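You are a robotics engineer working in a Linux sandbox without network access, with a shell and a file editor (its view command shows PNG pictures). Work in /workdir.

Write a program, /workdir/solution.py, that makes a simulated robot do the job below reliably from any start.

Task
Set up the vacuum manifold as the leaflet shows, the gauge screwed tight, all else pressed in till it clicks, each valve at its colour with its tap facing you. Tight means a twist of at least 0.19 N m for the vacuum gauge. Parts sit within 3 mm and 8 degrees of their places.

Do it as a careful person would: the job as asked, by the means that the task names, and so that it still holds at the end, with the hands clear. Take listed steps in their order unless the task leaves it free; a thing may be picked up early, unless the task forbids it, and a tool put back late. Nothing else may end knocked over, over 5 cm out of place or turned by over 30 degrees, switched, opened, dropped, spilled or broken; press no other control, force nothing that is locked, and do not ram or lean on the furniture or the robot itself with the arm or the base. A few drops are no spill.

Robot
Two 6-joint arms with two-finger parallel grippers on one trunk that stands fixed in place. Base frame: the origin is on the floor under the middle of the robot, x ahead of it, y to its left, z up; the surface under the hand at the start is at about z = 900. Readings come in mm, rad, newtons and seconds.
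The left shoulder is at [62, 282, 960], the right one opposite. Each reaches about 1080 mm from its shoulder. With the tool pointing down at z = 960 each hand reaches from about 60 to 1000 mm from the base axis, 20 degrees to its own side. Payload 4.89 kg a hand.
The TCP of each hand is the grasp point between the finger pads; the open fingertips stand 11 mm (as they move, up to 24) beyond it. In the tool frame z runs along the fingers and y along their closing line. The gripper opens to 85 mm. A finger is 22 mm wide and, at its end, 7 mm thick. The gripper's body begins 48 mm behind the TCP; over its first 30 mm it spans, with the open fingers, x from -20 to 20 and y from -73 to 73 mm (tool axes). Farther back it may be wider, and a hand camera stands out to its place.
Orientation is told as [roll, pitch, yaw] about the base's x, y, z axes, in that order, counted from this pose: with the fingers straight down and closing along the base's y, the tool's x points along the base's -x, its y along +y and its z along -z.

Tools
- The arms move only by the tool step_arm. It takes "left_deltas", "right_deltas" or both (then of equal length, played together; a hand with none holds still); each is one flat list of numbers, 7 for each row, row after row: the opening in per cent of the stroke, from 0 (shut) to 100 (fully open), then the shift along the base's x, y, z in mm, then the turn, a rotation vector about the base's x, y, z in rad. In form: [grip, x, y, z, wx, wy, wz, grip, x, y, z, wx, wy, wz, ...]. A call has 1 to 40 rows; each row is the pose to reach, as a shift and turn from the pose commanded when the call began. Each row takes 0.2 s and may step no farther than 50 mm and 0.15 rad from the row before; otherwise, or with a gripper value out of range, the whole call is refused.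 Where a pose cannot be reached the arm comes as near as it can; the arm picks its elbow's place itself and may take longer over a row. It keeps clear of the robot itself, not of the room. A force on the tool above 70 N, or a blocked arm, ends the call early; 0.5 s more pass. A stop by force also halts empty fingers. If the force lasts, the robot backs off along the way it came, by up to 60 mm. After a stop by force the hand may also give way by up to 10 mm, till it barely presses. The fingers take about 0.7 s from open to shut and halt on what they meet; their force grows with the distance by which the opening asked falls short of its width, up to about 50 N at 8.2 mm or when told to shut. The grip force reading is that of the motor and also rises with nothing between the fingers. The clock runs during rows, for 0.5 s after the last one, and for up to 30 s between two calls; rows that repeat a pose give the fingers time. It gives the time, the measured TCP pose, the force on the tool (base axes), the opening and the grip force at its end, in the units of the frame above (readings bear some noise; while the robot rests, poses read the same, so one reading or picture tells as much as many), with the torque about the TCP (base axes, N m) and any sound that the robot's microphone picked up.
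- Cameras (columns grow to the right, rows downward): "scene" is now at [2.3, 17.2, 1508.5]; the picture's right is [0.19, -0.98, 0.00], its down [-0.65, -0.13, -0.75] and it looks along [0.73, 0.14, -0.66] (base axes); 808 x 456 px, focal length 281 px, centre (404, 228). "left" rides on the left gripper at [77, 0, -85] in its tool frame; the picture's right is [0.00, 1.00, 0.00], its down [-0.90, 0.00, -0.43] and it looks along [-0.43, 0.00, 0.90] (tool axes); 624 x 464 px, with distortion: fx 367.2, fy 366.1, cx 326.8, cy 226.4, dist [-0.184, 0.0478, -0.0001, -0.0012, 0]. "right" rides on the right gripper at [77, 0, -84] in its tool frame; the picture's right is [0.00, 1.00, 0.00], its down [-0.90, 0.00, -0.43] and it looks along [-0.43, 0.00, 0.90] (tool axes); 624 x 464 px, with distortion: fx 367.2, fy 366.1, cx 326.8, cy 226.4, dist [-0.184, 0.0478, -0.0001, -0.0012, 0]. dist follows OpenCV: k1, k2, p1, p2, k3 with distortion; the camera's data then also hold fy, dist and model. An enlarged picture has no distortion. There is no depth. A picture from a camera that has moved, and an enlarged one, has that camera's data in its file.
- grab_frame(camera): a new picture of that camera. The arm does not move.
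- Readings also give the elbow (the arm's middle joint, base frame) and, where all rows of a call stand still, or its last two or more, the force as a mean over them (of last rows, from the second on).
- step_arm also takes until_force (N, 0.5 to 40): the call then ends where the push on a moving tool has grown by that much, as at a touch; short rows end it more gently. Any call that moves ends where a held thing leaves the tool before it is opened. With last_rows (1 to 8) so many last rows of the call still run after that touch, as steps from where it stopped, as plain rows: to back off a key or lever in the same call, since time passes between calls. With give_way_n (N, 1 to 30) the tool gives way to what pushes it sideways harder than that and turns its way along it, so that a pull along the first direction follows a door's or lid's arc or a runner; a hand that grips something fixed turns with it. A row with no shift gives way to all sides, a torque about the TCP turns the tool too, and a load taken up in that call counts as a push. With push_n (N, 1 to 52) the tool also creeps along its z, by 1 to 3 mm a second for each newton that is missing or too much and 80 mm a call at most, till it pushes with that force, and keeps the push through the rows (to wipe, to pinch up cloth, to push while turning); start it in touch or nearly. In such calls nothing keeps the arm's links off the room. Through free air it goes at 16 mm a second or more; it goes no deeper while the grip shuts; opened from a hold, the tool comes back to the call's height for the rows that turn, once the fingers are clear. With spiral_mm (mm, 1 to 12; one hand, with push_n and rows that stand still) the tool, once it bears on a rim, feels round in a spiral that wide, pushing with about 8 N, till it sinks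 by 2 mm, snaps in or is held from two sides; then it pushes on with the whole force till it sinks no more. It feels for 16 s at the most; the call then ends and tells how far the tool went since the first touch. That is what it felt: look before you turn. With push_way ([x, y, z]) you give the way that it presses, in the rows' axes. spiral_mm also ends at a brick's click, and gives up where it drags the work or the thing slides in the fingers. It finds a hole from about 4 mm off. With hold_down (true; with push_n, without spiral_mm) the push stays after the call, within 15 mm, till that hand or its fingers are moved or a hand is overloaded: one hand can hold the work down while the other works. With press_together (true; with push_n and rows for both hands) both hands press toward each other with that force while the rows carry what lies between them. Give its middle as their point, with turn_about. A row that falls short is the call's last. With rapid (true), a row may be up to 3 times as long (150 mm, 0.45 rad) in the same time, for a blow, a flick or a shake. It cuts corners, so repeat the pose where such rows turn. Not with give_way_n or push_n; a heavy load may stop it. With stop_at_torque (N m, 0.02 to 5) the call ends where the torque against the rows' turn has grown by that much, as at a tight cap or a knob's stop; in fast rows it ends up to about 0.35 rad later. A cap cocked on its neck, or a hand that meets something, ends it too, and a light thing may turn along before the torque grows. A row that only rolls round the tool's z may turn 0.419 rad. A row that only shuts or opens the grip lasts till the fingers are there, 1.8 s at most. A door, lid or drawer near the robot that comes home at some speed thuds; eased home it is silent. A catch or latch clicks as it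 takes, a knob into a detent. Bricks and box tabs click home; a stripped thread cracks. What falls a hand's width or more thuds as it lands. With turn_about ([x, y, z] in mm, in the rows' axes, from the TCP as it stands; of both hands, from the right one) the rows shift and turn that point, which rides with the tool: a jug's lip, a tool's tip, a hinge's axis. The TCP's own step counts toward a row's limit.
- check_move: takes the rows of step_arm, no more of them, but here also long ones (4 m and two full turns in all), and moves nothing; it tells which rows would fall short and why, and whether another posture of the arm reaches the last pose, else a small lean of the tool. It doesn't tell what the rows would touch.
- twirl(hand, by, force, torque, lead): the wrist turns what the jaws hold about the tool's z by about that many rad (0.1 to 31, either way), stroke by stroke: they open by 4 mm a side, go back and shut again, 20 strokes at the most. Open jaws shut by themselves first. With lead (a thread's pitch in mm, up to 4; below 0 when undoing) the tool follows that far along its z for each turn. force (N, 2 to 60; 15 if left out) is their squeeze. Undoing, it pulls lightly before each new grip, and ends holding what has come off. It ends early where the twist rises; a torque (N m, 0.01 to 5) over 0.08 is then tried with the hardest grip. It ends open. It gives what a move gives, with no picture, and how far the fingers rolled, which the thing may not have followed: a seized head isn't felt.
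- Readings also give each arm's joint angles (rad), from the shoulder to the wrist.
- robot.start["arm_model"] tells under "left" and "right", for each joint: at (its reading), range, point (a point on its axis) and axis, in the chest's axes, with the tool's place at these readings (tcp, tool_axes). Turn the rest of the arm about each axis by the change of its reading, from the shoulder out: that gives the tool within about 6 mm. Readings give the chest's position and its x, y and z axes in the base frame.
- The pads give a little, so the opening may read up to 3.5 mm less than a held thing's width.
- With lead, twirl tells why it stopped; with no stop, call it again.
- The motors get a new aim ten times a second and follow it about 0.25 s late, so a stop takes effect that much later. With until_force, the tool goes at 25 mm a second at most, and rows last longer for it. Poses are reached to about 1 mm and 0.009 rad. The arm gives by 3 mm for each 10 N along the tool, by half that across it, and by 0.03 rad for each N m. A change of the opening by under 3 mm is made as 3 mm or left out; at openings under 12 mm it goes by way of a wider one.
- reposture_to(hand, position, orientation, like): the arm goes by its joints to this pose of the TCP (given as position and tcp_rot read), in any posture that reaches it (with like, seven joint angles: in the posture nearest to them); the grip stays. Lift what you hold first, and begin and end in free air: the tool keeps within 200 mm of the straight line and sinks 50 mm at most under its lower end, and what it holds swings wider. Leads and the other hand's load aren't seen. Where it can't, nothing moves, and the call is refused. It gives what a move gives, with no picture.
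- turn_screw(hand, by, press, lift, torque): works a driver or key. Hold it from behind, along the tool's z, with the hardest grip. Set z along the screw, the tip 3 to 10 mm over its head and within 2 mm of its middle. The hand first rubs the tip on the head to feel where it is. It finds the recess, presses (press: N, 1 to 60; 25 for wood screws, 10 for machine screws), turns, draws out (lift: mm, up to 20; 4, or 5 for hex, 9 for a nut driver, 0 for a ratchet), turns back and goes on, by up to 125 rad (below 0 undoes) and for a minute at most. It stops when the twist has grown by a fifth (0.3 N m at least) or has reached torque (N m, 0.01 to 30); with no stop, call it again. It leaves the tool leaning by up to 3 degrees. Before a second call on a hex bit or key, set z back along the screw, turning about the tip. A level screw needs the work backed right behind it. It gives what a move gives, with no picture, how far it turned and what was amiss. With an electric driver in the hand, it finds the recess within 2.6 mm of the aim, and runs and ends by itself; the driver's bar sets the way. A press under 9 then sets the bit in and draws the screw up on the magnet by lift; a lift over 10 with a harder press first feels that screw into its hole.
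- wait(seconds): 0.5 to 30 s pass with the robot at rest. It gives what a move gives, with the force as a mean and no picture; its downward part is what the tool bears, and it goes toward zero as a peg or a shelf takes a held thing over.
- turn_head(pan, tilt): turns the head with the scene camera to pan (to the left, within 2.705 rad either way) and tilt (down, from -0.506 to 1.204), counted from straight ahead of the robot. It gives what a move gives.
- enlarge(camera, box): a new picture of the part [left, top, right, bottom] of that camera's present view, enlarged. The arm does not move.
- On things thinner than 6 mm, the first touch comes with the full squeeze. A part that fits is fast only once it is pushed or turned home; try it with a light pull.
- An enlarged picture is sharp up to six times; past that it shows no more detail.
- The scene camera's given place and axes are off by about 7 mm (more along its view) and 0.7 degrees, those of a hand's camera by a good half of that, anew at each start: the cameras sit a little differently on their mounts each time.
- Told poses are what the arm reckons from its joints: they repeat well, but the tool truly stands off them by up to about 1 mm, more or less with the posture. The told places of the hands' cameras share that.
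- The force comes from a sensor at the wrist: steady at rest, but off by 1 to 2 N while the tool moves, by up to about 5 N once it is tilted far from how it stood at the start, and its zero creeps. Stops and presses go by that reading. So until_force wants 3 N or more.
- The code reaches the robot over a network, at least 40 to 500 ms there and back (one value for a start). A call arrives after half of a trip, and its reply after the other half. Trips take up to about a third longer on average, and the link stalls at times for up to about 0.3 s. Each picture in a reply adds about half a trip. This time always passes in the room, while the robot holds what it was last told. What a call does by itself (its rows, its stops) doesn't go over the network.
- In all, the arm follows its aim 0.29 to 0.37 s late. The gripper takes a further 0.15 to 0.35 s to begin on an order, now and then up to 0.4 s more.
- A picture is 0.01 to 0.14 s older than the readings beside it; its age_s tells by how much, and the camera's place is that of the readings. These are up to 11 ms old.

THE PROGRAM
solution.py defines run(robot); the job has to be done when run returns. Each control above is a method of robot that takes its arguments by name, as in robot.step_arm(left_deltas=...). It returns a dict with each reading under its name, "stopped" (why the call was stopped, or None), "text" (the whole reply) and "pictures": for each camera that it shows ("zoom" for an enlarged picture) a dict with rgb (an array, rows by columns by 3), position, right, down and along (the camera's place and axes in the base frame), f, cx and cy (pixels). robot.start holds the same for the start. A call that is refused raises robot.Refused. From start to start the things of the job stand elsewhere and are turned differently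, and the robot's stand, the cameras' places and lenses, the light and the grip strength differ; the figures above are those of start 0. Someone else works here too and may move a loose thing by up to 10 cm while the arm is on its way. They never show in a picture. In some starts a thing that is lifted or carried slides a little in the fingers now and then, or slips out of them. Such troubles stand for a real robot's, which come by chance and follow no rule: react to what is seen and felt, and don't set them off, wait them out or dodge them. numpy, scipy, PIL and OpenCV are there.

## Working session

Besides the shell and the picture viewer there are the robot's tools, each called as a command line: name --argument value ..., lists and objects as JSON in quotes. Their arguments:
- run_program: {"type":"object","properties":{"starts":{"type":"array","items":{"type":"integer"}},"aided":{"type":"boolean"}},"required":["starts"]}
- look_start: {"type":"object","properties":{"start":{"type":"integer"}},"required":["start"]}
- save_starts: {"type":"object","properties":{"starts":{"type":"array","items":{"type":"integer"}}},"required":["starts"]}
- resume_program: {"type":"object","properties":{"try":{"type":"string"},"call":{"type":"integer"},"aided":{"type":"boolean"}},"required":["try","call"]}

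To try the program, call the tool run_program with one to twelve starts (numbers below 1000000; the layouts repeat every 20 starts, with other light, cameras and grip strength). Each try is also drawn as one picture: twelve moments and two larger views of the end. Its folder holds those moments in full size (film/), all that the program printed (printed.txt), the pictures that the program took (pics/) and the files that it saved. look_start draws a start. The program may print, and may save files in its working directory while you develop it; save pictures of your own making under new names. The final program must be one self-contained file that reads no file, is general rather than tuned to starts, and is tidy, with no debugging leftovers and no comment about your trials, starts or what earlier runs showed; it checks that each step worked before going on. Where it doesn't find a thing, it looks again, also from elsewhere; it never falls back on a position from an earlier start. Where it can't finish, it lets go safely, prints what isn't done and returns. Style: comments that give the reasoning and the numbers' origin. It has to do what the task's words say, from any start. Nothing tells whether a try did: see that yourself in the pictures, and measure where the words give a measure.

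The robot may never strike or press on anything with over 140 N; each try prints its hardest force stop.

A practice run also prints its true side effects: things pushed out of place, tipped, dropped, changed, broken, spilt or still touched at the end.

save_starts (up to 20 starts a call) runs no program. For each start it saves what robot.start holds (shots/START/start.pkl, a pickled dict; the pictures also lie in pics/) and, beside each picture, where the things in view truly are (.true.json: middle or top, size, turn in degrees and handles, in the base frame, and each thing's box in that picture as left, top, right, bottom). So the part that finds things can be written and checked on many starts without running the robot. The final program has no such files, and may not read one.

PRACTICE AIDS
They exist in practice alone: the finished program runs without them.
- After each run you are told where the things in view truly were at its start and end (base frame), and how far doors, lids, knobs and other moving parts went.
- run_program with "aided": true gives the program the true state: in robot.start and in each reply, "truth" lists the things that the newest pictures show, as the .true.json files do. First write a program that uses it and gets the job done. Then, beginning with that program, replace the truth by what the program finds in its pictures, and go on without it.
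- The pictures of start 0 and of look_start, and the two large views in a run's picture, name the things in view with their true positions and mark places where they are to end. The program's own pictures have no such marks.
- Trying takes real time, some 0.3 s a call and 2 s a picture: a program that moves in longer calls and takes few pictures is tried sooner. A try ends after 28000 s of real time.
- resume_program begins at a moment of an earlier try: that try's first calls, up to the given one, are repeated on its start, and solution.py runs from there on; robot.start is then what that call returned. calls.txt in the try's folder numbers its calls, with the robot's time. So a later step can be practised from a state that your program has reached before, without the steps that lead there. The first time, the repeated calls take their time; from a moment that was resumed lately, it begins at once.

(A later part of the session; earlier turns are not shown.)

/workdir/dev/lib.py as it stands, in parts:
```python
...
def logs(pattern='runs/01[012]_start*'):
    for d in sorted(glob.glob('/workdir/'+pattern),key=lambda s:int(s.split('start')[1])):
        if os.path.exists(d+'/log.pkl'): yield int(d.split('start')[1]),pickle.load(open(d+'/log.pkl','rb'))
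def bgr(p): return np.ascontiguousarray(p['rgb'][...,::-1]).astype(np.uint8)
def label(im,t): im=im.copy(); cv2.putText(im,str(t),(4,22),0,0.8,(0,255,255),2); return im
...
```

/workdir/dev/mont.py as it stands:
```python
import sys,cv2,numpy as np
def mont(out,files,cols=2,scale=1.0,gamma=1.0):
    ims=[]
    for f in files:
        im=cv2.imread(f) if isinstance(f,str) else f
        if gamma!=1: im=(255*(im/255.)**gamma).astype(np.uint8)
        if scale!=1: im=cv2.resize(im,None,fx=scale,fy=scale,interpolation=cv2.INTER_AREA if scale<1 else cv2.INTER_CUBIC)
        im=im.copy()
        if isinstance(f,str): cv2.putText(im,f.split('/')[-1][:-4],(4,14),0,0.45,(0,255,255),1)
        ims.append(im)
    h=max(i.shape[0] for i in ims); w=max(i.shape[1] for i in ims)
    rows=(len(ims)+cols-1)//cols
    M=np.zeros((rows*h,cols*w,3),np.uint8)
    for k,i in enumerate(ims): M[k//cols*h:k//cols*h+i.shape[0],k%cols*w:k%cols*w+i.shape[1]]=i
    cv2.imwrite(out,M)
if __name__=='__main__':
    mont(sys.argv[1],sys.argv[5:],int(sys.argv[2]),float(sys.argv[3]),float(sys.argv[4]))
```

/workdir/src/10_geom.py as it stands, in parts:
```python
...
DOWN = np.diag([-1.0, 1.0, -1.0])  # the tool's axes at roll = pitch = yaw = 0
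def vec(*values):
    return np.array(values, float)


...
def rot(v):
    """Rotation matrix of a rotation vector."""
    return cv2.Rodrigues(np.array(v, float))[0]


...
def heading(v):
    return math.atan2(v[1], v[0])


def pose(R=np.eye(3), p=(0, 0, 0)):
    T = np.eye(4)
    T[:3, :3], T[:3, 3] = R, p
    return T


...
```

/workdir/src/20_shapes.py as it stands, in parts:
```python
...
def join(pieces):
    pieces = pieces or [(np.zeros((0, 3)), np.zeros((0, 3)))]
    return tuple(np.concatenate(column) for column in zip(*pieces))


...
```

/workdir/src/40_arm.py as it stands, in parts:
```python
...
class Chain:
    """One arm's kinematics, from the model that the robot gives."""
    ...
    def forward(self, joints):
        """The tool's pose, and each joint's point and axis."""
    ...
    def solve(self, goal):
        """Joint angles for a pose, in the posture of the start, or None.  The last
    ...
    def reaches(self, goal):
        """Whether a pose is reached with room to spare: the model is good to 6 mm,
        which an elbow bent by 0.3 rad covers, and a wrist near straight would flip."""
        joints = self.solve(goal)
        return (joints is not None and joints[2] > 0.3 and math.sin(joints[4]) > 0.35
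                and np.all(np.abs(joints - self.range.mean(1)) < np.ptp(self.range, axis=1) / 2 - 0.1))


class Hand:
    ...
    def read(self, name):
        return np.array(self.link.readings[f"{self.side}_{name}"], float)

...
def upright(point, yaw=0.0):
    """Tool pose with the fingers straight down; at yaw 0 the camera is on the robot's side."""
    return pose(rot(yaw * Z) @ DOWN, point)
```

```bash
cd /workdir && cat src/40_arm.py src/50_bench.py dev/lib.py dev/build.py dev/d1.py
```

```text
# ---------------------------------------------------------------------------
# The arms: reach, motion, fingers and cameras.
# ---------------------------------------------------------------------------
STROKE = 85.3
# The hand camera as it is meant to sit; Hand.mount holds how it really sits.
MOUNT = pose(axes_from(vec(-0.43, 0, 0.903), Y), (77, 0, -84.3))


class Trouble(Exception):
    """A step didn't work; the caller may look again and retry."""


class Link:
    """The robot's controls, with the newest readings kept."""

    def __init__(self, robot):
        self.robot, self.start, self.readings = robot, robot.start, dict(robot.start)

    def call(self, name, **arguments):
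        try:
            reply = getattr(self.robot, name)(**arguments)
        except self.robot.Refused as reason:
            raise Trouble(f"{name} was refused: {reason}")
        self.readings.update(reply)
        return reply


class Chain:
    """One arm's kinematics, from the model that the robot gives."""

    def __init__(self, start, side):
        model = start["arm_model"][side]
        self.used = [i for i, (low, high) in enumerate(model["range"]) if high > low]
        chest = pose(np.array(start["chest axes"], float).T, start["chest position"])
        self.home = np.array(model["at"])[self.used]
        self.range = np.array(model["range"])[self.used]
        self.points = apply(chest, np.array(model["point"])[self.used])
        self.axes = unit(np.array(model["axis"])[self.used] @ chest[:3, :3].T)
        self.tool = chest @ pose(np.array(model["tool_axes"]).T, model["tcp"])
        self.roll_sense = np.sign(self.axes[5] @ self.tool[:3, 2])

    def forward(self, joints):
        """The tool's pose, and each joint's point and axis."""
        T, points, axes = np.eye(4), [], []
        for point, axis, change in zip(self.points, self.axes, joints - self.home):
            points.append(apply(T, point))
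            axes.append(T[:3, :3] @ axis)
            R = rot(axis * change)
            T = T @ pose(R, point - R @ point)
        return T @ self.tool, np.array(points), np.array(axes)

    def solve(self, goal):
        """Joint angles for a pose, in the posture of the start, or None.  The last
        joint only rolls the tool, so five joints place and aim it first."""
        joints = self.home.copy()
        for _ in range(40):
            T, points, axes = self.forward(joints)
            # 200 mm per rad weighs the aim like the position: it is the hand's length.
            error = np.r_[goal[:3, 3] - T[:3, 3], 200 * (goal[:3, 2] - T[:3, 2])]
            if norm(error) < 0.5:
                roll = heading(T[:3, :3].T @ goal[:3, 0])
                joints[5] = wrap(joints[5] + self.roll_sense * roll)
                return joints
            J = np.c_[np.cross(axes, T[:3, 3] - points), 200 * np.cross(axes, T[:3, 2])][:5].T
            change = np.linalg.solve(J.T @ J + 25 * np.eye(5), J.T @ error)
            joints[:5] += change * min(1, 0.4 / np.abs(change).max())
        return None

    def reaches(self, goal):
        """Whether a pose is reached with room to spare: the model is good to 6 mm,
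        which an elbow bent by 0.3 rad covers, and a wrist near straight would flip."""
        joints = self.solve(goal)
        return (joints is not None and joints[2] > 0.3 and math.sin(joints[4]) > 0.35
                and np.all(np.abs(joints - self.range.mean(1)) < np.ptp(self.range, axis=1) / 2 - 0.1))


class Hand:
    def __init__(self, link, side):
        self.link, self.side = link, side
        self.chain = Chain(link.start, side)
        self.lens = link.start["pictures"][side]
        self.mount, self.white = MOUNT, bench_white(self.lens["rgb"])
        self.aim = self.tool  # the pose last commanded: rows count from it
        self.opening = STROKE

    def read(self, name):
        return np.array(self.link.readings[f"{self.side}_{name}"], float)

    @property
    def tool(self):
        return pose(Rotation.from_euler("xyz", self.read("tcp_rot")).as_matrix() @ DOWN,
                    self.read("position"))

    @property
    def width(self):
        return float(self.read("gripper_width"))

    def play(self, poses, **options):
        """One call of step_arm through these poses."""
        grip, rows = float(np.clip(100 * self.opening / STROKE, 0, 100)), []
        for T in poses:
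            rows += [grip, *(T[:3, 3] - self.aim[:3, 3]), *rotvec(T[:3, :3] @ self.aim[:3, :3].T)]
        reply = self.link.call("step_arm", **{f"{self.side}_deltas": [float(v) for v in rows]},
                               **options)
        self.aim = self.tool if reply["stopped"] else poses[-1]
        return reply

    def path(self, goal, stride):
        """Poses along the straight way to a goal.  The tool rolls the way round
        that keeps the last joint inside its range."""
        start = self.aim
        axis = np.cross(start[:3, 2], goal[:3, 2])
        swing = unit(axis) * angle(start[:3, 2], goal[:3, 2])
        unrolled = rot(swing) @ start[:3, :3]
        roll = heading(unrolled.T @ goal[:3, 0])
        joints = self.chain.solve(goal)
        if joints is not None:
            needed = self.chain.roll_sense * (joints[5] - self.read("joint angles")[-1])
            roll += 2 * math.pi * round((needed - roll) / (2 * math.pi))
        way = goal[:3, 3] - start[:3, 3]
        count = max(1, math.ceil(norm(way) / stride), math.ceil(math.hypot(norm(swing), roll) / 0.135))
        return [pose(rot(t * swing) @ start[:3, :3] @ rot(t * roll * Z), start[:3, 3] + t * way)
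                for t in np.arange(1, count + 1) / count]

    def move(self, goal, stride=40.0, settle=1):
        """Go through free air; `stride` is mm per row of 0.2 s."""
        poses = self.path(goal, stride) + [goal] * settle
        for first in range(0, len(poses), 22):  # 22 rows stay under half a turn
            reply = self.play(poses[first:first + 22])
            if reply["stopped"]:
                raise Trouble(f"the {self.side} arm was stopped: {reply['stopped']}")
        if norm(self.tool[:3, 3] - goal[:3, 3]) > 5:
            self.aim = self.tool
            raise Trouble(f"the {self.side} arm fell short of its goal")

    def feel(self, goal, force):
        """Go slowly, and stop at a touch.  Tells whether there was one."""
        poses = self.path(goal, max(4.0, norm(goal[:3, 3] - self.aim[:3, 3]) / 36))
        return bool(self.play(poses + [goal], until_force=force)["stopped"])

    def grip(self, opening):
        self.opening = opening
        self.play([self.aim] * 2)

    def look(self, at=None, span=None):
        """A picture from the hand's camera, whole or `span` mm wide about a point."""
        height, width = self.lens["rgb"].shape[:2]
        box = vec(0, 0, width, height)
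        if at is not None:
            point = apply(inv(self.tool @ self.mount), at)
            flat = point[:2] / max(point[2], 30)
            pixel = (vec(self.lens["cx"], self.lens["cy"])
                     + self.lens["f"] * flat * (1 + self.lens["dist"][0] * min(flat @ flat, 0.6)))
            # Past six times there is no more detail.
            half = box[2:] / 2 * np.clip(self.lens["f"] * span / max(point[2], 30) / width, 1 / 6, 1)
            pixel = np.clip(pixel, half, box[2:] - half)
            box = np.r_[pixel - half, pixel + half]
        reply = self.link.call("enlarge", camera=self.side, box=box.tolist())
        view = View(reply["pictures"]["zoom"], self.tool @ self.mount, self.white)
        view.screens.append((self.tool, fingers(self.width)))
        return view


def upright(point, yaw=0.0):
    """Tool pose with the fingers straight down; at yaw 0 the camera is on the robot's side."""
    return pose(rot(yaw * Z) @ DOWN, point)


# ---------------------------------------------------------------------------
# What is known of the bench, and finding it in pictures.
# ---------------------------------------------------------------------------
BENCH_HEIGHT = 900  # as the robot's description has it, till the manifold is measured
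GOOD_FIT = 0.42  # between the agreement of false and of true fits


def level(x, y, z, yaw=0.0):
    return pose(rot(yaw * Z), (x, y, z))


def on_surface(shift_mm, turn_rad, height_mm=0.5):
    """Slack of a thing that stands level."""
    return vec(shift_mm, shift_mm, height_mm, 0.002, 0.002, turn_rad)


def find_level(view, shapes, near, reach, yaws, tolerance, height_mm=0.5):
    """Search for a thing that stands level, within `reach` (x, y) of a pose."""
    ranked = search(view, shapes, [near @ turn(yaw * Z) for yaw in yaws],
                    grid((*reach, 0), tolerance), tolerance, gap=3 * tolerance)
    return best_of(refine(view, shapes, guess, on_surface(tolerance * 2, 0.05, height_mm),
                          2 * tolerance, gap=tolerance) for _, guess in ranked[:3])


class Bench:
    def __init__(self):
        self.tray = self.manifold = self.holder = self.rack = self.leaflet = None
        self.fitted = {}  # name: (part, pose in the manifold's frame)
        self.loose = []  # (part, pose) as last seen

    @property
    def floor(self):
        return self.tray[2, 3]

    def note(self, part, place):
        self.forget(part, place)
        self.loose.append((part, place))

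    def forget(self, part, place):
        """A valve is the only one of its kind; other parts are told apart by their places."""
        self.loose = [(p, T) for p, T in self.loose if p is not part or (
            part not in VALVES.values() and norm(p.middle(T) - p.middle(place)) > 12)]

    def fixtures(self):
        """(pose, solids) of what is large enough to hide a part or to carry it."""
        body = [Block((-34, -167, -70), (26, 127, -12)), Block((-54, -155, -70), (46, 122, -52)),
                Block((-9, -192, -70), (1, -160, -28))]
        found = [(self.manifold, body), (self.holder, solids(HOLDER)), (self.rack, RACK)]
        return [(T, shapes) for T, shapes in found if T is not None]

    def screens(self):
        return self.fixtures() + [(self.manifold @ T, part.shapes) for part, T in self.fitted.values()]

    def obstacles(self):
        """(pose, solids) of all that the arms must keep off."""
        rims = [Block((sx * 143, -420, -9), (sx * 150, 420, 8)) for sx in (-1, 1)]
        rims += [Block((-150, sy * 413, -9), (150, sy * 420, 8)) for sy in (-1, 1)]
        ground = [Block((-150, -420, -99), (150, 420, 0)),
                  Block((-2000, -2000, -99), (2000, 2000, -TRAY_FLOOR)),
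                  # The shelf and its posts begin 77 mm behind the tray.
                  Block((222, -2000, -99), (900, 2000, 700))]
        found = [(self.tray, rims + ground)] + self.screens()
        if self.manifold is not None:
            found.append((self.manifold, [Block((-8, -160, -20), (8, 108, 0))]))
        if self.leaflet is not None:  # the board and the wedge under it
            found.append((self.leaflet @ turn(math.pi / 6 * Y), [Block((0, 0, 0), (120, 420, 302))]))
        return found + [(T, part.shapes) for part, T in self.loose]

    def levels(self, point):
        """Heights of the surfaces on which a part seen about here may rest."""
        inside = np.abs(apply(inv(self.tray), point))[:2] - (150, 420)
        found = [self.floor] * bool(inside.max() < 20) + [self.floor - TRAY_FLOOR] * bool(inside.max() > -5)
        for T, shapes in self.fixtures():
            top = vec(*apply(inv(T), point)[:2], shapes[0].high[2])
            if shapes[0].distance(top) < 8:
                found.append(apply(T, top)[2])
        return found

    def guesses(self, view, part, pixel, tolerance):
        """Rough poses, best first, of a part whose telling colour shows at a pixel."""
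        poses = []
        for height in self.levels(view.at_height(pixel, self.floor + 12)):
            for R in part.rests:
                mark = R @ part.mark
                poses.append(pose(R, view.at_height(pixel, height + mark[2] - part.foot(pose(R))) - mark))
        return search(view, part.shapes, poses, grid((6, 6, 0), tolerance), tolerance)

    def settle(self, view, part, guess):
        """Fit a part to a view, knowing that it rests on something."""
        height = min(self.levels(part.middle(guess)), key=lambda z: abs(z - part.foot(guess)))
        return refine(view, part.shapes, guess, vec(4, 4, 4, 0.2, 0.2, 0.2), 2.5,
                      belief=lambda T: [(part.foot(T) - height) / 0.3])

    def spot(self, view, part, tolerance):
        """(agreement, pose) of each loose part of this kind in a view, best first."""
        marks = [self.manifold @ shift(T[:3, 3]) for _, T in self.fitted.values()]
        marks += [self.manifold @ shift(p) for p in [BOSS] + [p + (-21, 0, -12) for p in PORTS]]
        found = []
        for pixel in view.blobs(part.colour, self.floor, 35, 900):
            point = apply(inv(self.tray), view.at_height(pixel, self.floor))
            if (point[0] > 215 or point[0] < -420 or abs(point[1]) > 650
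                    or any(norm(view.at_height(pixel, T[2, 3]) - T[:3, 3]) < 9 for T in marks)):
                continue
            ranked = self.guesses(view, part, pixel, tolerance)
            if ranked and ranked[0][0] > 0.2:
                found.append(best_of(self.settle(view, part, T) for _, T in ranked[:6]))
        return sorted(found, key=lambda result: -result[0])


def clearance(obstacles, points):
    """Each point's distance from the nearest obstacle."""
    nearest = np.full(points.shape[:-1], np.inf)
    flat = points.reshape(-1, 3)
    centre = flat.mean(0)
    radius = norm(flat - centre).max()
    for T, shapes in obstacles:
        back = inv(T)
        near = [s for s in solids(shapes) if s.distance(apply(back, centre)) < radius + 70]
        local = apply(back, points) if near else None
        for shape in near:
            nearest = np.minimum(nearest, shape.distance(local))
    return nearest


import glob,pickle,sys,json,time
sys.path.insert(0,'/workdir/dev')
from mont import mont
for _f in sorted(glob.glob('/workdir/src/*.py')): exec(compile(open(_f).read(),_f,'exec'))
np.set_printoptions(precision=2,suppress=True,linewidth=160)
def told(pic): return pose(Rotation.from_matrix(np.stack([pic['right'],pic['down'],pic['along']],1)).as_matrix(),pic['position'])
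def loadpic(path):
    p=json.load(open(path[:-4]+'.json')); p={k:(np.array(v) if isinstance(v,list) else v) for k,v in p.items()}; p['rgb']=cv2.imread(path)[...,::-1].copy(); return p
def draw(view,items,gamma=0.7,gap=0.6):
    im=(255*(np.clip(view.rgb[...,::-1],0,255)/255)**gamma).astype(np.uint8).copy()
    for shapes,place in items:
        P,_=outline(shapes,inv(place)[:3,3],gap); L=apply(place,P)
        if len(P)==0: continue
        for u in view.pixels(L[view.shows(L)]): cv2.circle(im,(int(u[0]*16),int(u[1]*16)),12,(255,0,255),-1,cv2.LINE_AA,4)
    return im
def geofit(make,g0,viewsets,reaches=(1.5,1,.6,.4,.3,.3),gap=0.8,sig=None):
    """joint fit of geometry g and a free pose per (view,place)"""
    g=np.array(g0,float); places=[p.copy() for _,p in viewsets]; n=len(g)
    for reach in reaches:
        rows=[];rhs=[];N=n+6*len(places)
        for k,(v,_) in enumerate(viewsets):
            pl=places[k]; sh=make(g); m=match_edges(v,sh,pl,reach,gap)
            if not m: continue
            P,nr,fo,st,sc=m; e=((v.pixels(apply(pl,P))-fo)*nr).sum(1)*sc
            J=np.zeros((len(P),N)); eye=inv(pl)[:3,3]
            from scipy.spatial import cKDTree
            A,At=join([s.edges(eye,gap) for s in sh]); idx=cKDTree(np.c_[A]).query(P)[1]
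            for i in range(n):
                for d in(1e-3,-1e-3):
                    B,_=join([s.edges(eye,gap) for s in make(g+d*np.eye(n)[i])])
                    if len(B)==len(A): J[:,i]=(((v.pixels(apply(pl,B[idx]))-fo)*nr).sum(1)*sc-e)/d; break
            for i in range(6): J[:,n+6*k+i]=(((v.pixels(apply(pl@step6(1e-4*np.eye(6)[i]),P))-fo)*nr).sum(1)*sc-e)/1e-4
            w=np.sqrt(st)/(1+(e/max(.3*reach,.6*sc))**2)/(.05+.5*sc)
            rows.append(J*w[:,None]); rhs.append(-e*w)
        J=np.vstack(rows+[np.diag(np.r_[1/np.array(sig if sig is not None else [1.]*n),np.tile([.3,.3,.3,5,5,5],len(places))])]); r=np.concatenate(rhs+[np.zeros(N)])
        d=np.linalg.lstsq(J,r,rcond=None)[0]; g+=d[:n]
        places=[p@step6(d[n+6*k:n+6*k+6]) for k,p in enumerate(places)]
    return g,places
import os
def logs(pattern='runs/01[012]_start*'):
    for d in sorted(glob.glob('/workdir/'+pattern),key=lambda s:int(s.split('start')[1])):
        if os.path.exists(d+'/log.pkl'): yield int(d.split('start')[1]),pickle.load(open(d+'/log.pkl','rb'))
def bgr(p): return np.ascontiguousarray(p['rgb'][...,::-1]).astype(np.uint8)
def label(im,t): im=im.copy(); cv2.putText(im,str(t),(4,22),0,0.8,(0,255,255),2); return im
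def calib(L,h):
    E=[e for e in L if e['tag']=='pads' and e['h']==h]; V=[View(e['pic'],MOUNT,1) for e in E]
    best=search(V[0],pads(E[0]['w']),[np.eye(4)],grid((10,10,14),0.8),0.8)[0]
    M0=inv(best[1])@MOUNT
    x,a=fit([(v,pads(e['w']),lambda x:inv(M0@step6(x))) for v,e in zip(V,E)],np.zeros(6),lambda x:x/np.r_[[3]*3,[.005]*3],(1.5,1,.7,.5,.4,.4),gap=.7)
    return M0@step6(x),a,best[0]
import glob,sys
# python3 dev/build.py [extra files]: src/*.py (+ extras) -> solution.py
open('/workdir/solution.py','w').write(''.join(open(f).read() for f in sorted(glob.glob('/workdir/src/*.py'))+sys.argv[1:]).rstrip()+'\n')
import pickle
def run(robot):
    link=Link(robot); L,R=Hand(link,'left'),Hand(link,'right'); log=[]
    def shot(h,tag,at=None,span=None):
        h.look(at,span); p=link.readings['pictures']['zoom']
        log.append(dict(tag=tag,h=h.side,pic=p,T=h.tool,w=h.width,truth=link.readings.get('truth')))
    T={t['name']:np.array(t['centre']) for t in robot.start['truth']}
    c=T['manifold tray'] if 'manifold tray' in T else T['valve holder']-[0,300,0]
    cx,cy=c[:2]
    R.move(upright(vec(450,-300,1200))); 
    L.move(upright(vec(cx-230,cy+200,1180)))
    for h in (L,R):
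        for w in (60,14):
            h.grip(w); shot(h,'pads',apply(h.tool,vec(0,0,5)),w+60)
        h.grip(STROKE)
    L.move(upright(vec(cx-130,cy+250,1250))); shot(L,'high')
    L.move(upright(vec(cx-60,cy+290,1180))); shot(L,'survey')
    things=[t for t in link.readings['truth'] if t['name'].endswith(('valve','stopper')) and t['centre'][1]>cy+150]
    for t in things: shot(L,'zoom '+t['name'],np.array(t['centre']),110)
    L.move(upright(vec(cx-60,cy+20,1180))); shot(L,'middle')
    for t in [t for t in link.readings['truth'] if t['name'].endswith(('valve','stopper')) and t['centre'][1]<=cy+150]: shot(L,'zoom '+t['name'],np.array(t['centre']),110)
    L.move(upright(vec(cx-200,cy+250,1200)))
    R.move(upright(vec(cx-60,cy-280,1160))); shot(R,'rack'); shot(R,'rackzoom',vec(cx,cy-305,970),200)
    pickle.dump(log,open('log.pkl','wb'))
```

View /workdir/start0/pics/000_scene.png

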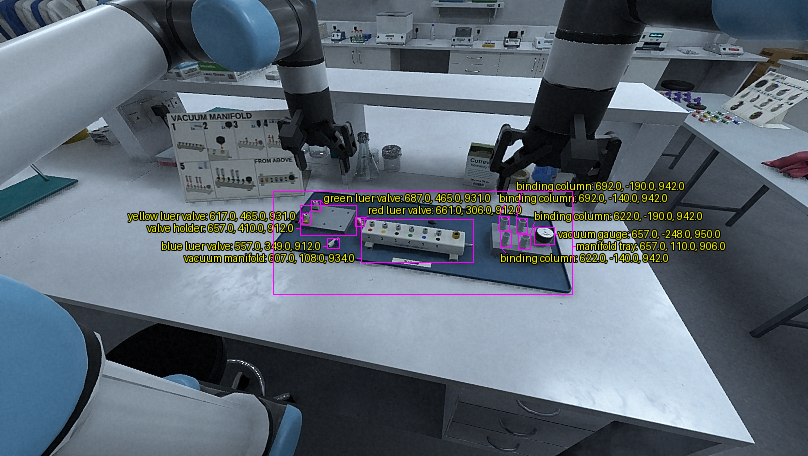

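```bash
cd /workdir && ls v | head -80; ls runs; ls shots/0 shots/0/pics; cat dev/base0.py; cat dev/e6.py; cat dev/e7.py
```

```text
a.png
b.png
c.png
scenes0.png
scenes1.png
002_start0
003_start0
004_start0
005_start0
005_start5
006_start0
007_start0
008_start0
009_start0
010_start20
010_start21
010_start22
010_start23
010_start24
010_start25
010_start26
010_start27
010_start28
010_start29
011_start30
011_start31
011_start32
011_start33
011_start34
011_start35
011_start36
011_start37
011_start38
011_start39
shots/0:
pics
start.pkl

shots/0/pics:
000_left.json
000_left.png
000_left.true.json
000_right.json
000_right.png
000_right.true.json
000_scene.json
000_scene.png
000_scene.true.json
import numpy as np, pickle, math, cv2
from scipy.spatial.transform import Rotation as Rot
R0=np.diag([-1.,1,-1])
def rot(v): return Rot.from_rotvec(v).as_matrix()
def rvec(R): return Rot.from_matrix(R).as_rotvec()
def rpy(r,p,y): return Rot.from_euler('xyz',[r,p,y]).as_matrix()@R0
def unit(v): v=np.asarray(v,float); return v/np.linalg.norm(v)
class B:
    def __init__(s,robot):
        s.r=robot; s.last=robot.start; s.grip={h:min(100,s.last[h+'_gripper_width']/0.853) for h in('left','right')}; s.log=[]
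    def pose(s,h):
        return np.array(s.last[h+'_position'],float), rpy(*s.last[h+'_tcp_rot'])
    def call(s,name,**k):
        r=getattr(s.r,name)(**k)
        if 'left_position' in r: s.last=r
        if r.get('stopped'): print(name,'STOPPED',r['stopped'])
        return r
    def note(s,r,h):
        extra=[l for l in r['text'].split('\n') if not l.startswith(('left','right','chest','head','time_s'))]
        print(f"t={r['time_s']} {h} p={r[h+'_position']} rot={r[h+'_tcp_rot']} F={r[h+'_wrist_force']} T={r[h+'_torque']} w={r[h+'_gripper_width']} gf={r[h+'_gripper_force']}",*extra)
    def move(s,h,p=None,R=None,grip=None,step=40,astep=0.14,hold=0,**k):
        p0,Ra=s.pose(h)
        d=np.zeros(3) if p is None else np.asarray(p,float)-p0
        w=np.zeros(3) if R is None else rvec(R@Ra.T)
        if grip is not None: s.grip[h]=grip
        n=int(max(1,math.ceil(np.linalg.norm(d)/step),math.ceil(np.linalg.norm(w)/astep)))
        rows=[]
        for i in list(range(1,n+1))+[n]*hold: rows+=[float(s.grip[h])]+[float(x) for x in d*i/n]+[float(x) for x in w*i/n]
        return s.call('step_arm',**{h+'_deltas':rows},**k)
    def pic(s,cam,box=None,tag=''):
        r=s.call('grab_frame',camera=cam) if box is None else s.call('enlarge',camera=cam,box=[float(x) for x in box])
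        p=r['pictures'][cam if box is None else 'zoom']
        return p
def project(c,P):
    P=np.atleast_2d(P)-c['position']
    z=P@c['along']; x=P@c['right']/z; y=P@c['down']/z
    if 'dist' in c:
        k1,k2,p1,p2,k3=c['dist']; r2=x*x+y*y; g=1+k1*r2+k2*r2*r2+k3*r2**3
        x,y=x*g+2*p1*x*y+p2*(r2+2*x*x), y*g+p1*(r2+2*y*y)+2*p2*x*y
    return np.stack([c['f']*x+c['cx'],c.get('fy',c['f'])*y+c['cy']],1)
CAMR=np.array([[0,1,0],[-.9033,0,-.4291],[-.4291,0,.9033]]).T
def look_pose(target,dist,az,el):
    """tool pose so that camera looks at target from dist; az: direction of view in xy; el: down angle"""
    a=np.array([math.cos(az)*math.cos(el),math.sin(az)*math.cos(el),-math.sin(el)])
    right=np.array([-math.sin(az),math.cos(az),0]); down=np.cross(a,right)
    R=np.stack([right,down,a],1)@CAMR.T
    return np.asarray(target)-a*dist-R@np.array([77,0,-85.]),R
def go(b,h,p,R=None,**k):
    b.move(h,p,R,hold=1,**k); return b.move(h,p,R,hold=1)
def run(robot):
    b=B(robot); b.grip['left']=0; b.grip['right']=100
    h='left'; P=np.array([611,204.6,964])
    for yaw in (-0.24,0.3):
      R=rpy(0,0,math.pi/2+yaw)
      for dx,dy in ((0,0),(-1,0),(-2,0),(-3,0),(1,0),(-1,1),(-1,2),(-1,-1),(-1,-2))[:9 if yaw<0 else 3]:
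        go(b,h,[P[0]+dx,P[1]+dy,1019],R); p0=b.pose(h)[0]
        r=robot.step_arm(left_deltas=sum([[0,0,0,-.5*i,0,0,0] for i in range(1,25)],[]),until_force=4); b.last=r
        print(yaw,dx,dy,p0,r['left_position'],r['left_wrist_force'],r.get('left_mean force'),'snap' in r['text'],bool(r['stopped']))
        b.move(h,b.pose(h)[0]*[1,1,0]+[0,0,1020])
    print([(t['name'],t['centre'],t['yaw'],t['tilt']) for t in b.call('grab_frame',camera='left')['truth'] if 'yellow' in t['name']])
def go(b,h,p,R=None,**k):
    return b.move(h,p,R,hold=2,**k)
def run(robot):
    b=B(robot); b.grip['left']=0; b.grip['right']=100
    h='left'; P=np.array([611,204.6,964]); R=rpy(0,0,math.pi/2-0.24)
    def out():
        r=b.move(h,b.pose(h)[0]*[1,1,0]+[0,0,1024],step=3,hold=2); print('   out',r['left_position'],r['left_gripper_width'],r['text'].split('tilt:')[-1][14:].replace('\n',' '))
    for name,dx,dy,n,kw in (('rim',-5,0,5,dict(push_n=20)),('push8',0,0,10,dict(push_n=8)),('give',0,0,15,dict(push_n=8,give_way_n=1)),('give',1,1,15,dict(push_n=8,give_way_n=1)),
             ('spiral',0,0,3,dict(push_n=8,spiral_mm=3)),('spiral',1,-1,3,dict(push_n=8,spiral_mm=3)),('spiral',-2,1.5,3,dict(push_n=8,spiral_mm=3)),('spiral',0,0,3,dict(push_n=25,spiral_mm=3))):
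        go(b,h,[P[0]+dx,P[1]+dy,1019],R); print(name,dx,dy,b.pose(h)[0],b.last['time_s'])
        try: b.note(b.call('step_arm',left_deltas=[0]*7*n,**kw),h)
        except robot.Refused as e: print('refused',e)
        out()
    print([(t['name'],t['centre'],t['yaw'],t['tilt']) for t in b.call('grab_frame',camera='left')['truth'] if 'yellow' in t['name']])
```

```bash
cd /workdir && cat > /tmp/lay.py <<'E'
import json,glob,numpy as np,pickle
for s in range(20):
    T={}
    for f in glob.glob(f'shots/{s}/pics/*.true.json'):
        d=json.load(open(f)); d=d['things'] if isinstance(d,dict) and 'things' in d else d
        for t in d:
            T[(t['name'],tuple(t['centre']))]=t
    c=[t for t in T.values() if t['name']=='manifold tray']
    c=np.array(c[0]['centre']) if c else np.array([t for t in T.values() if t['name']=='valve holder'][0]['centre'])-[0,300,0]
    out=[]
    for t in T.values():
        if t['name'].endswith(('valve','stopper')):
            p=np.array(t['centre'])-[c[0],c[1],0]
            out.append(f"{t['name'][:3]}({p[0]:.0f},{p[1]:.0f},{p[2]:.0f};t{t.get('tilt')})")
    print(s,c[:2],' '.join(sorted(out)))
E
python3 /tmp/lay.py; cat shots/0/pics/000_scene.true.json | head -c 900
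```

```text
0 [657. 110.] blu(-100,239,912;t91) gre(30,355,931;t0) lue(-22,405,911;t90) lue(52,-37,911;t90) red(4,196,912;t91) yel(-40,355,931;t0)
1 [757.  60.] blu(-115,227,912;t91) gre(30,355,931;t0) lue(-93,387,911;t90) lue(32,-10,911;t90) red(30,300,931;t0) yel(-113,322,912;t91)
{"time_s": 0.0, "things": [{"name": "vacuum gauge", "centre": [657.0, -248.0, 950.0], "size": [48.0, 48.0, 43.0], "yaw": -90.0, "tilt": 0, "foot_top_z": [929.0, 972.0], "box": [534, 227, 554, 244]}, {"name": "luer stopper", "centre": [635.0, 515.0, 911.0], "size": [14.0, 14.0, 27.0], "yaw": 25.0, "tilt": 90, "foot_top_z": [904.0, 918.0]}, {"name": "luer stopper", "centre": [709.0, 73.0, 911.0], "size": [14.0, 14.0, 27.0], "yaw": -106.0, "tilt": 90, "foot_top_z": [904.0, 918.0]}, {"name": "red luer valve", "centre": [661.0, 306.0, 912.0], "size": [22.0, 27.0, 41.0], "yaw": -45.0, "tilt": 91, "foot_top_z": [898.0, 927.0], "box": [355, 217, 364, 226]}, {"name": "yellow luer valve", "centre": [617.0, 465.0, 931.0], "size": [22.0, 27.0, 41.0], "yaw": -90.0, "tilt": 0, "foot_top_z": [911.0, 952.0], "box": [302, 213, 310, 224]}, {"name": "green luer valve", "centre": [687.0, 465.0, 931.0], "sizTraceback (most recent call last):
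  File "/tmp/lay.py", line 9, in <module>
    c=np.array(c[0]['centre']) if c else np.array([t for t in T.values() if t['name']=='valve holder'][0]['centre'])-[0,300,0]
                                                  ~~~~~~~~~~~~~~~~~~~~~~~~~~~~~~~~~~~~~~~~~~~~~~~~~~~~^^^
IndexError: list index out of range
```

```bash
cd /workdir && cat runs/007_start0/printed.txt | cut -c1-260 | tail -30; echo; cat runs/008_start0/printed.txt | cut -c1-200 | tail -16; echo; cat runs/009_start0/printed.txt | cut -c1-330 | tail -26
```

```text
t=252.3 right p=[611.0, 205.1, 1068.0] rot=[0.003, 0.003, 1.569] F=[-0.1, -0.1, -0.3] T=[0.02, -0.01, 0.02] w=17.9 gf=49.7
t=253.9 right p=[610.7, 205.0, 1067.0] rot=[0.003, 0.003, 1.569] F=[-0.8, -1.0, -0.1] T=[0.14, -0.12, 0.01] w=17.9 gf=49.8
t=255.6 right p=[610.8, 205.1, 1065.8] rot=[0.003, 0.003, 1.569] F=[-0.4, -0.5, 0.1] T=[0.07, -0.06, 0.02] w=17.9 gf=50.1
t=257.4 right p=[611.0, 204.9, 1065.1] rot=[0.002, 0.005, 1.569] F=[0.8, -0.5, 0.6] T=[0.0, 0.02, 0.0] w=17.9 gf=49.6
t=259.1 right p=[611.0, 205.0, 1063.8] rot=[0.003, 0.003, 1.569] F=[0.7, 0.1, 0.3] T=[-0.03, 0.07, 0.01] w=17.9 gf=49.8
t=260.8 right p=[611.0, 204.9, 1063.0] rot=[0.003, 0.003, 1.569] F=[0.8, 0.3, 0.2] T=[-0.06, 0.12, 0.02] w=17.9 gf=50.2
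t=262.6 right p=[611.0, 204.9, 1061.9] rot=[0.003, 0.003, 1.569] F=[0.4, 0.0, -0.4] T=[-0.03, 0.03, 0.02] w=17.9 gf=49.6
t=264.4 right p=[611.1, 204.9, 1061.0] rot=[0.003, 0.003, 1.569] F=[-0.2, 0.1, 0.1] T=[-0.02, -0.04, 0.01] w=17.9 gf=50.1
t=266.2 right p=[611.2, 205.0, 1060.1] rot=[0.003, 0.003, 1.569] F=[0.0, 0.3, 0.9] T=[-0.04, -0.02, 0.01] w=17.9 gf=49.0
t=267.9 right p=[611.2, 205.0, 1060.0] rot=[0.002, 0.003, 1.569] F=[-0.1, 0.1, 3.0] T=[-0.01, -0.04, 0.01] w=17.9 gf=49.9
t=269.6 right p=[611.1, 204.9, 1060.0] rot=[0.002, 0.003, 1.569] F=[0.1, 0.2, 4.5] T=[-0.02, -0.02, 0.01] w=17.9 gf=49.7
t=271.3 right p=[611.1, 204.8, 1060.0] rot=[0.002, 0.002, 1.569] F=[0.2, -0.2, 6.0] T=[0.04, -0.01, 0.01] w=17.9 gf=50.1
t=273.0 right p=[610.9, 205.3, 1059.9] rot=[0.0, 0.004, 1.569] F=[0.5, -1.0, 8.9] T=[-0.02, -0.05, 0.01] w=17.9 gf=50.1
t=274.8 right p=[610.9, 205.1, 1059.9] rot=[0.0, 0.002, 1.569] F=[0.2, 0.0, 8.3] T=[-0.02, -0.05, 0.0] w=17.9 gf=49.9
t=276.5 right p=[610.8, 204.9, 1059.8] rot=[-0.002, 0.002, 1.569] F=[0.3, 0.0, 9.7] T=[0.01, -0.06, 0.01] w=17.9 gf=49.9
t=278.1 right p=[610.4, 204.4, 1059.5] rot=[-0.002, 0.0, 1.569] F=[0.5, 0.2, 11.9] T=[0.02, -0.05, 0.01] w=17.9 gf=50.0
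t=279.8 right p=[611.1, 204.8, 1058.9] rot=[-0.002, 0.003, 1.569] F=[-0.3, -2.0, 11.9] T=[0.03, -0.11, 0.02] w=17.9 gf=49.9 heard: snap
t=281.5 right p=[611.0, 204.4, 1058.9] rot=[-0.002, 0.002, 1.569] F=[0.1, -0.8, 13.6] T=[0.08, -0.09, 0.01] w=17.9 gf=49.8
t=283.3 right p=[610.8, 204.6, 1058.9] rot=[-0.003, 0.002, 1.567] F=[0.3, -1.7, 15.2] T=[0.04, -0.13, 0.02] w=17.9 gf=50.4
t=285.0 right p=[610.7, 204.7, 1058.9] rot=[-0.005, 0.003, 1.567] F=[0.3, -1.9, 17.2] T=[0.0, -0.15, 0.02] w=17.9 gf=50.0
t=286.6 right p=[610.7, 204.4, 1058.8] rot=[-0.006, 0.0, 1.569] F=[0.1, -0.8, 19.0] T=[0.02, -0.07, 0.02] w=17.9 gf=50.3
t=288.4 right p=[610.6, 204.6, 1058.8] rot=[-0.007, 0.002, 1.567] F=[0.3, -1.4, 20.6] T=[-0.06, -0.09, 0.01] w=17.9 gf=49.5
t=290.1 right p=[610.6, 204.8, 1058.8] rot=[-0.007, 0.002, 1.567] F=[0.5, -1.8, 22.6] T=[-0.06, -0.07, 0.01] w=17.9 gf=49.3
t=291.9 right p=[610.6, 204.5, 1058.8] rot=[-0.007, -0.002, 1.569] F=[0.3, -0.7, 24.5] T=[-0.01, -0.04, 0.01] w=17.9 gf=50.1
t=293.6 right p=[610.5, 204.7, 1058.8] rot=[-0.009, 0.0, 1.567] F=[0.6, -1.5, 26.3] T=[-0.08, -0.02, 0.01] w=17.9 gf=50.0
t=295.2 right p=[610.4, 204.8, 1058.8] rot=[-0.009, 0.0, 1.567] F=[0.2, -1.7, 28.1] T=[-0.12, -0.08, 0.01] w=17.9 gf=50.4
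t=297.0 right p=[610.5, 204.6, 1058.8] rot=[-0.009, -0.001, 1.567] F=[0.4, -1.3, 29.6] T=[-0.14, 0.0, 0.01] w=17.9 gf=49.7
t=298.8 right p=[610.7, 204.8, 1058.8] rot=[-0.007, 0.0, 1.569] F=[-0.8, -1.4, 31.2] T=[-0.23, 0.05, 0.02] w=17.9 gf=50.0
t=302.4 right p=[610.9, 204.6, 1058.8] rot=[-0.005, 0.0, 1.569] F=[-0.1, 0.4, 0.0] T=[-0.06, 0.0, 0.02] w=29.9 gf=0.0
   TRUTH [('vacuum gauge', [611.0, -4.0, 977.0], -85.0, 0), ('yellow luer valve', [607.0, 204.0, 975.0], -87.0, 0), ('binding column', [611.0, 205.0, 1021.0], -90.0, 0), ('binding column', [622.0, -190.0, 942.0], -90.0, 0), ('binding column', [692.0, -140.0, 9

-0.24 0 0 [ 610.5  204.6 1018.2] [610.6, 204.5, 1015.6] [0.2, -0.7, 1.3] None False True
-0.24 -1 0 [ 609.6  204.2 1018.7] [609.8, 204.3, 1015.5] [0.4, -0.9, 1.8] None False True
-0.24 -2 0 [ 608.6  204.1 1018.8] [609.1, 204.0, 1015.7] [0.2, -0.6, 1.0] None False True
-0.24 -3 0 [ 608.   204.6 1018.8] [608.0, 204.8, 1016.5] [-0.4, -0.3, 1.5] None False True
-0.24 1 0 [ 612.5  204.5 1018.7] [612.5, 204.5, 1015.7] [-0.3, -0.5, 1.8] None False True
-0.24 -1 1 [ 609.4  204.8 1019.9] [609.8, 205.2, 1015.3] [0.6, -0.9, 0.3] None False True
-0.24 -1 2 [ 609.5  206.9 1018.8] [609.7, 206.9, 1016.7] [-0.2, -1.0, 0.2] None False True
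-0.24 -1 -1 [ 609.8  203.6 1019.3] [610.1, 203.6, 1015.8] [0.3, -1.0, 1.6] None False True
-0.24 -1 -2 [ 609.3  202.4 1019.6] [609.4, 202.6, 1016.1] [0.1, -0.7, 0.8] None False True
0.3 0 0 [ 611.2  204.  1019.3] [611.7, 203.9, 1015.4] [-0.1, -1.1, 1.2] None False True
0.3 -1 0 [ 610.   204.9 1018.6] [609.5, 204.5, 1015.6] [0.1, -1.3, 1.3] None False True
0.3 -2 0 [ 608.3  204.5 1018.8] [608.4, 204.5, 1016.3] [0.5, -1.3, 0.6] None False True
[('yellow luer valve', [604.0, 202.0, 988.0], -58.0, 1)]

   out [606.3, 205.0, 1016.4] 13.5 ]
push8 0 0 [ 610.9  204.6 1017.3] 172.0
t=175.1 left p=[611.0, 204.5, 1015.0] rot=[0.003, -0.007, 1.333] F=[-0.5, -0.3, 8.2] T=[0.08, 0.06, -0.02] w=13.5 gf=49.8
   out [610.9, 204.4, 1021.4] 13.5 ]
give 0 0 [ 610.8  204.4 1019. ] 178.9
t=183.1 left p=[611.3, 204.0, 1014.4] rot=[-0.005, -0.002, 1.333] F=[-1.6, -0.5, 9.3] T=[0.14, 0.06, -0.01] w=13.5 gf=49.6
   out [610.4, 204.1, 1020.0] 13.5 ]
give 1 1 [ 612.4  205.3 1019.2] 187.0
t=191.1 left p=[613.1, 205.3, 1015.5] rot=[0.014, 0.002, 1.325] F=[-1.1, 0.4, 8.1] T=[0.04, 0.02, -0.01] w=13.5 gf=49.6
   out [612.4, 205.5, 1020.6] 13.5 ]
spiral 0 0 [ 611.3  204.5 1019.6] 194.9
step_arm STOPPED stopped in row 3 (left hand): it sank and bears again, or is held from two sides; the commanded pose is now the measured one
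t=202.5 left p=[608.3, 204.0, 1015.0] rot=[-0.019, -0.01, 1.337] F=[-2.0, -1.6, 3.8] T=[0.07, 0.1, -0.01] w=13.3 gf=49.8 the left tool went since the first touch: [-3.3, -0.5, 0.6] stopped in row 3 (left hand): it sank and bears again, or is held from two sides; the commanded pose is now the measured one
   out [608.8, 204.3, 1023.3] 12.7 ]
spiral 1 -1 [ 612.5  203.7 1019.1] 206.4
step_arm STOPPED stopped in row 3 (left hand): it sank and bears again, or is held from two sides; the commanded pose is now the measured one
t=214.3 left p=[606.7, 201.7, 1014.9] rot=[-0.019, -0.012, 1.33] F=[-1.2, -1.0, 2.1] T=[0.1, 0.17, -0.02] w=13.3 gf=49.8 the left tool went since the first touch: [-5.5, -2.0, -1.2] stopped in row 3 (left hand): it sank and bears again, or is held from two sides; the commanded pose is now the measured one
   out [607.0, 202.0, 1023.3] 12.7 ]
spiral -2 1.5 [ 609.4  206.1 1020.1] 218.3
step_arm STOPPED stopped in row 3 (left hand): it sank and bears again, or is held from two sides; the commanded pose is now the measured one
t=230.0 left p=[607.5, 201.5, 1014.5] rot=[-0.007, -0.012, 1.341] F=[-2.1, -1.0, 2.3] T=[0.1, 0.12, 0.0] w=12.7 gf=50.1 the left tool went since the first touch: [-2.0, -4.4, -2.0] stopped in row 3 (left hand): it sank and bears again, or is held from two sides; the commanded pose is now the measured one
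   out [607.8, 201.8, 1023.6] 12.7 ]
spiral 0 0 [ 610.6  204.5 1019.5] 233.9
t=251.9 left p=[609.0, 202.7, 1012.3] rot=[0.012, 0.005, 1.325] F=[-5.5, -3.7, 10.0] T=[-0.06, 0.3, 0.0] w=12.7 gf=49.6 the left tool went since the first touch: [-1.6, -1.9, -4.3]
   out [611.2, 204.2, 1019.4] 12.7 ]
[('yellow luer valve', [607.0, 204.0, 987.0], -81.0, 5)]
```

```bash
cd /workdir && cat > /tmp/lay.py <<'E'
exec(open('/workdir/dev/lib.py').read())
LAY={}
for s in range(20):
    T={}
    for f in glob.glob(f'shots/{s}/pics/*.true.json'):
        for t in json.load(open(f))['things']: T[(t['name'],tuple(t['centre']))]=t
    N={t['name']:np.array(t['centre']) for t in T.values()}
    c=N['manifold tray'] if 'manifold tray' in N else N['vacuum gauge']+[0,358,0] if 'vacuum gauge' in N else N['valve holder']-[0,300,0]
    out=[]
    for t in T.values():
        if t['name'].endswith(('valve','stopper')):
            p=np.array(t['centre'])-[c[0],c[1],0]
            out.append(f"{t['name'][:1]}({p[0]:.0f},{p[1]:.0f},{p[2]-900:.0f};{t.get('tilt')})")
    LAY[s]=c[:2]
    print(s,c[:2],' '.join(sorted(out)))
st=pickle.load(open('shots/0/start.pkl','rb'))
R=Chain(st,'right');L=Chain(st,'left')
print(L.range.T); 
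j=L.solve(upright(vec(700,400,950))); print(j,L.forward(j)[1])
for c in sorted({tuple(c) for c in LAY.values()}):
    need=[]
    for i in (0,1,3,4):
        p=vec(c[0]-46,c[1]+35+100-40*i,1045)
        az=heading(vec(60,-420)-p[:2])
        for lean in range(0,60,5):
            Rr=rot(math.radians(lean)*vec(-math.sin(az),math.cos(az),0))@DOWN
            if all(R.reaches(pose(Rr,p+[0,0,dz]-Rr[:,2]*14)) for dz in (0,40)): break
        need.append(lean)
    b=[R.solve(upright(vec(c[0]-46,c[1]-114,z))) for z in (1000,1040)]
    print(c,need,'boss elbow',[None if x is None else round(x[2],2) for x in b],'gauge',R.reaches(upright(vec(c[0],c[1]-358,1060))))
E
python3 /tmp/lay.py
```

```text
0 [657. 110.] b(-100,239,12;91) g(30,355,31;0) l(-22,405,11;90) l(52,-37,11;90) r(4,196,12;91) y(-40,355,31;0)
1 [757.  60.] b(-115,227,12;91) g(30,355,31;0) l(-93,387,11;90) l(32,-10,11;90) r(30,300,31;0) y(-113,322,12;91)
2 [807. 110.] b(-79,257,12;91) g(7,395,12;91) l(28,-37,11;90) l(90,262,11;90) r(12,206,12;91) y(-128,342,12;91)
3 [757. 160.] b(-67,292,17;111) g(85,358,12;91) l(120,292,11;90) l(66,282,11;90) r(94,198,12;91) y(-39,355,31;0)
4 [707.  60.] b(-40,300,31;0) g(105,405,16;91) l(120,-60,11;90) l(128,299,11;90) r(118,234,12;91) y(-26,394,12;91)
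5 [707. 110.] b(-100,321,12;91) g(35,403,16;103) l(36,24,11;90) r(30,300,31;0) y(-80,376,12;91)
6 [707.  60.] b(-83,239,12;91) g(51,392,12;91) l(-127,305,11;90) l(124,266,11;90) r(71,327,12;91) y(-75,406,16;97)
7 [657.  60.] b(-40,300,31;0) g(77,353,12;91) l(-90,238,11;90) l(119,262,11;90) r(30,206,12;91) y(-25,392,12;91)
8 [807. 110.] b(-78,190,12;91) g(73,328,12;91) l(-21,394,11;90) l(50,-23,11;90) r(28,195,12;91) y(-112,343,12;91)
9 [707.  60.] b(-23,199,12;91) g(91,322,12;91) l(-116,227,11;90) l(58,-16,11;90) r(75,260,12;91) y(-63,386,12;91)
10 [757.  60.] b(-71,329,17;109) g(92,403,14;97) l(-129,306,11;90) l(-40,204,11;90) r(114,316,12;91) y(-7,406,16;106)
11 [757.  60.] b(-40,300,31;0) g(30,355,31;0) l(41,457,7;90) l(87,342,11;90) r(111,253,12;91) y(-40,355,31;0)
12 [757.  60.] b(-40,300,31;0) g(119,393,12;91) l(-113,305,11;90) l(109,-37,11;90) r(122,274,12;91) y(-25,407,16;107)
13 [857. 110.] b(-40,300,31;0) g(27,452,8;91) l(-120,325,11;90) l(112,90,11;90) r(125,285,12;91) y(-26,401,15;71)
14 [757.  60.] b(-40,300,31;0) g(113,401,12;91) l(-78,374,11;90) l(80,213,11;90) r(128,302,12;91) y(-42,407,16;97)
15 [807. 110.] b(-77,273,12;91) g(84,365,12;91) l(32,38,11;90) l(95,268,11;90) r(96,316,12;91) y(-101,351,12;91)
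16 [707.  60.] b(-87,308,12;91) g(81,359,12;91) l(-74,240,11;90) l(1,217,11;90) r(69,237,16;108) y(-13,392,12;91)
17 [657.  60.] b(-77,289,12;90) g(93,396,12;91) l(133,98,11;90) l(57,172,11;90) r(109,245,12;91) y(-4,396,12;91)
18 [757.  60.] b(-99,241,12;91) g(72,339,12;91) l(-84,273,11;90) l(80,128,11;90) r(41,203,12;91) y(-106,336,12;91)
19 [707.  60.] b(-88,381,12;91) g(38,417,18;89) l(-125,61,11;90) l(103,-17,11;90) r(78,332,12;91) y(-15,410,18;90)
[[-2.97 -1.66  0.03 -1.15 -2.97 -3.05]
 [ 2.97  1.95  2.86  4.76  2.97  3.05]]
[-0.18  0.41  1.58  1.99  1.57 -0.18] [[  60.    419.9   960.1 ]
 [  84.71  284.12  960.1 ]
 [ 226.3   442.97 1350.61]
 [ 578.95  507.1  1192.05]
 [ 601.62  382.14 1192.05]
 [ 700.06  400.04 1092.1 ]]
(np.float64(657.0), np.float64(60.0)) [5, 0, 0, 0] boss elbow [np.float64(1.43), np.float64(1.36)] gauge True
(np.float64(657.0), np.float64(110.0)) [10, 5, 0, 0] boss elbow [np.float64(1.33), np.float64(1.26)] gauge True
(np.float64(707.0), np.float64(60.0)) [10, 5, 0, 0] boss elbow [np.float64(1.28), np.float64(1.21)] gauge True
(np.float64(707.0), np.float64(110.0)) [15, 10, 0, 0] boss elbow [np.float64(1.18), np.float64(1.1)] gauge True
(np.float64(757.0), np.float64(60.0)) [15, 10, 0, 0] boss elbow [np.float64(1.11), np.float64(1.03)] gauge True
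(np.float64(757.0), np.float64(160.0)) [30, 25, 15, 10] boss elbow [np.float64(0.85), np.float64(0.75)] gauge True
(np.float64(807.0), np.float64(110.0)) [30, 25, 15, 10] boss elbow [np.float64(0.77), np.float64(0.65)] gauge True
(np.float64(857.0), np.float64(110.0)) [40, 35, 20, 20] boss elbow [np.float64(0.42), np.float64(0.17)] gauge True
```

```bash
cd /workdir && cat > /tmp/t1.py <<'E'
exec(open('/workdir/dev/lib.py').read())
ims=[]
for s,L in logs():
    if s in (23,39,30):
        for e in L:
            if e['tag']=='survey' or (e['tag'].startswith('zoom') and ('green' in e['tag'])): ims.append(label(bgr(e['pic']),f"{s} {e['tag']}"))
print([i.shape for i in ims])
ims=[cv2.resize(i,(640,476)) for i in ims]
im=np.vstack([np.hstack(ims[0::2]),np.hstack(ims[1::2])])
cv2.imwrite('v/a.png',(255*(im/255)**0.7).astype(np.uint8))
E
python3 /tmp/t1.py
```

```text
[(458, 624, 3), (458, 624, 3), (458, 624, 3), (458, 624, 3), (458, 624, 3), (458, 624, 3)]
```

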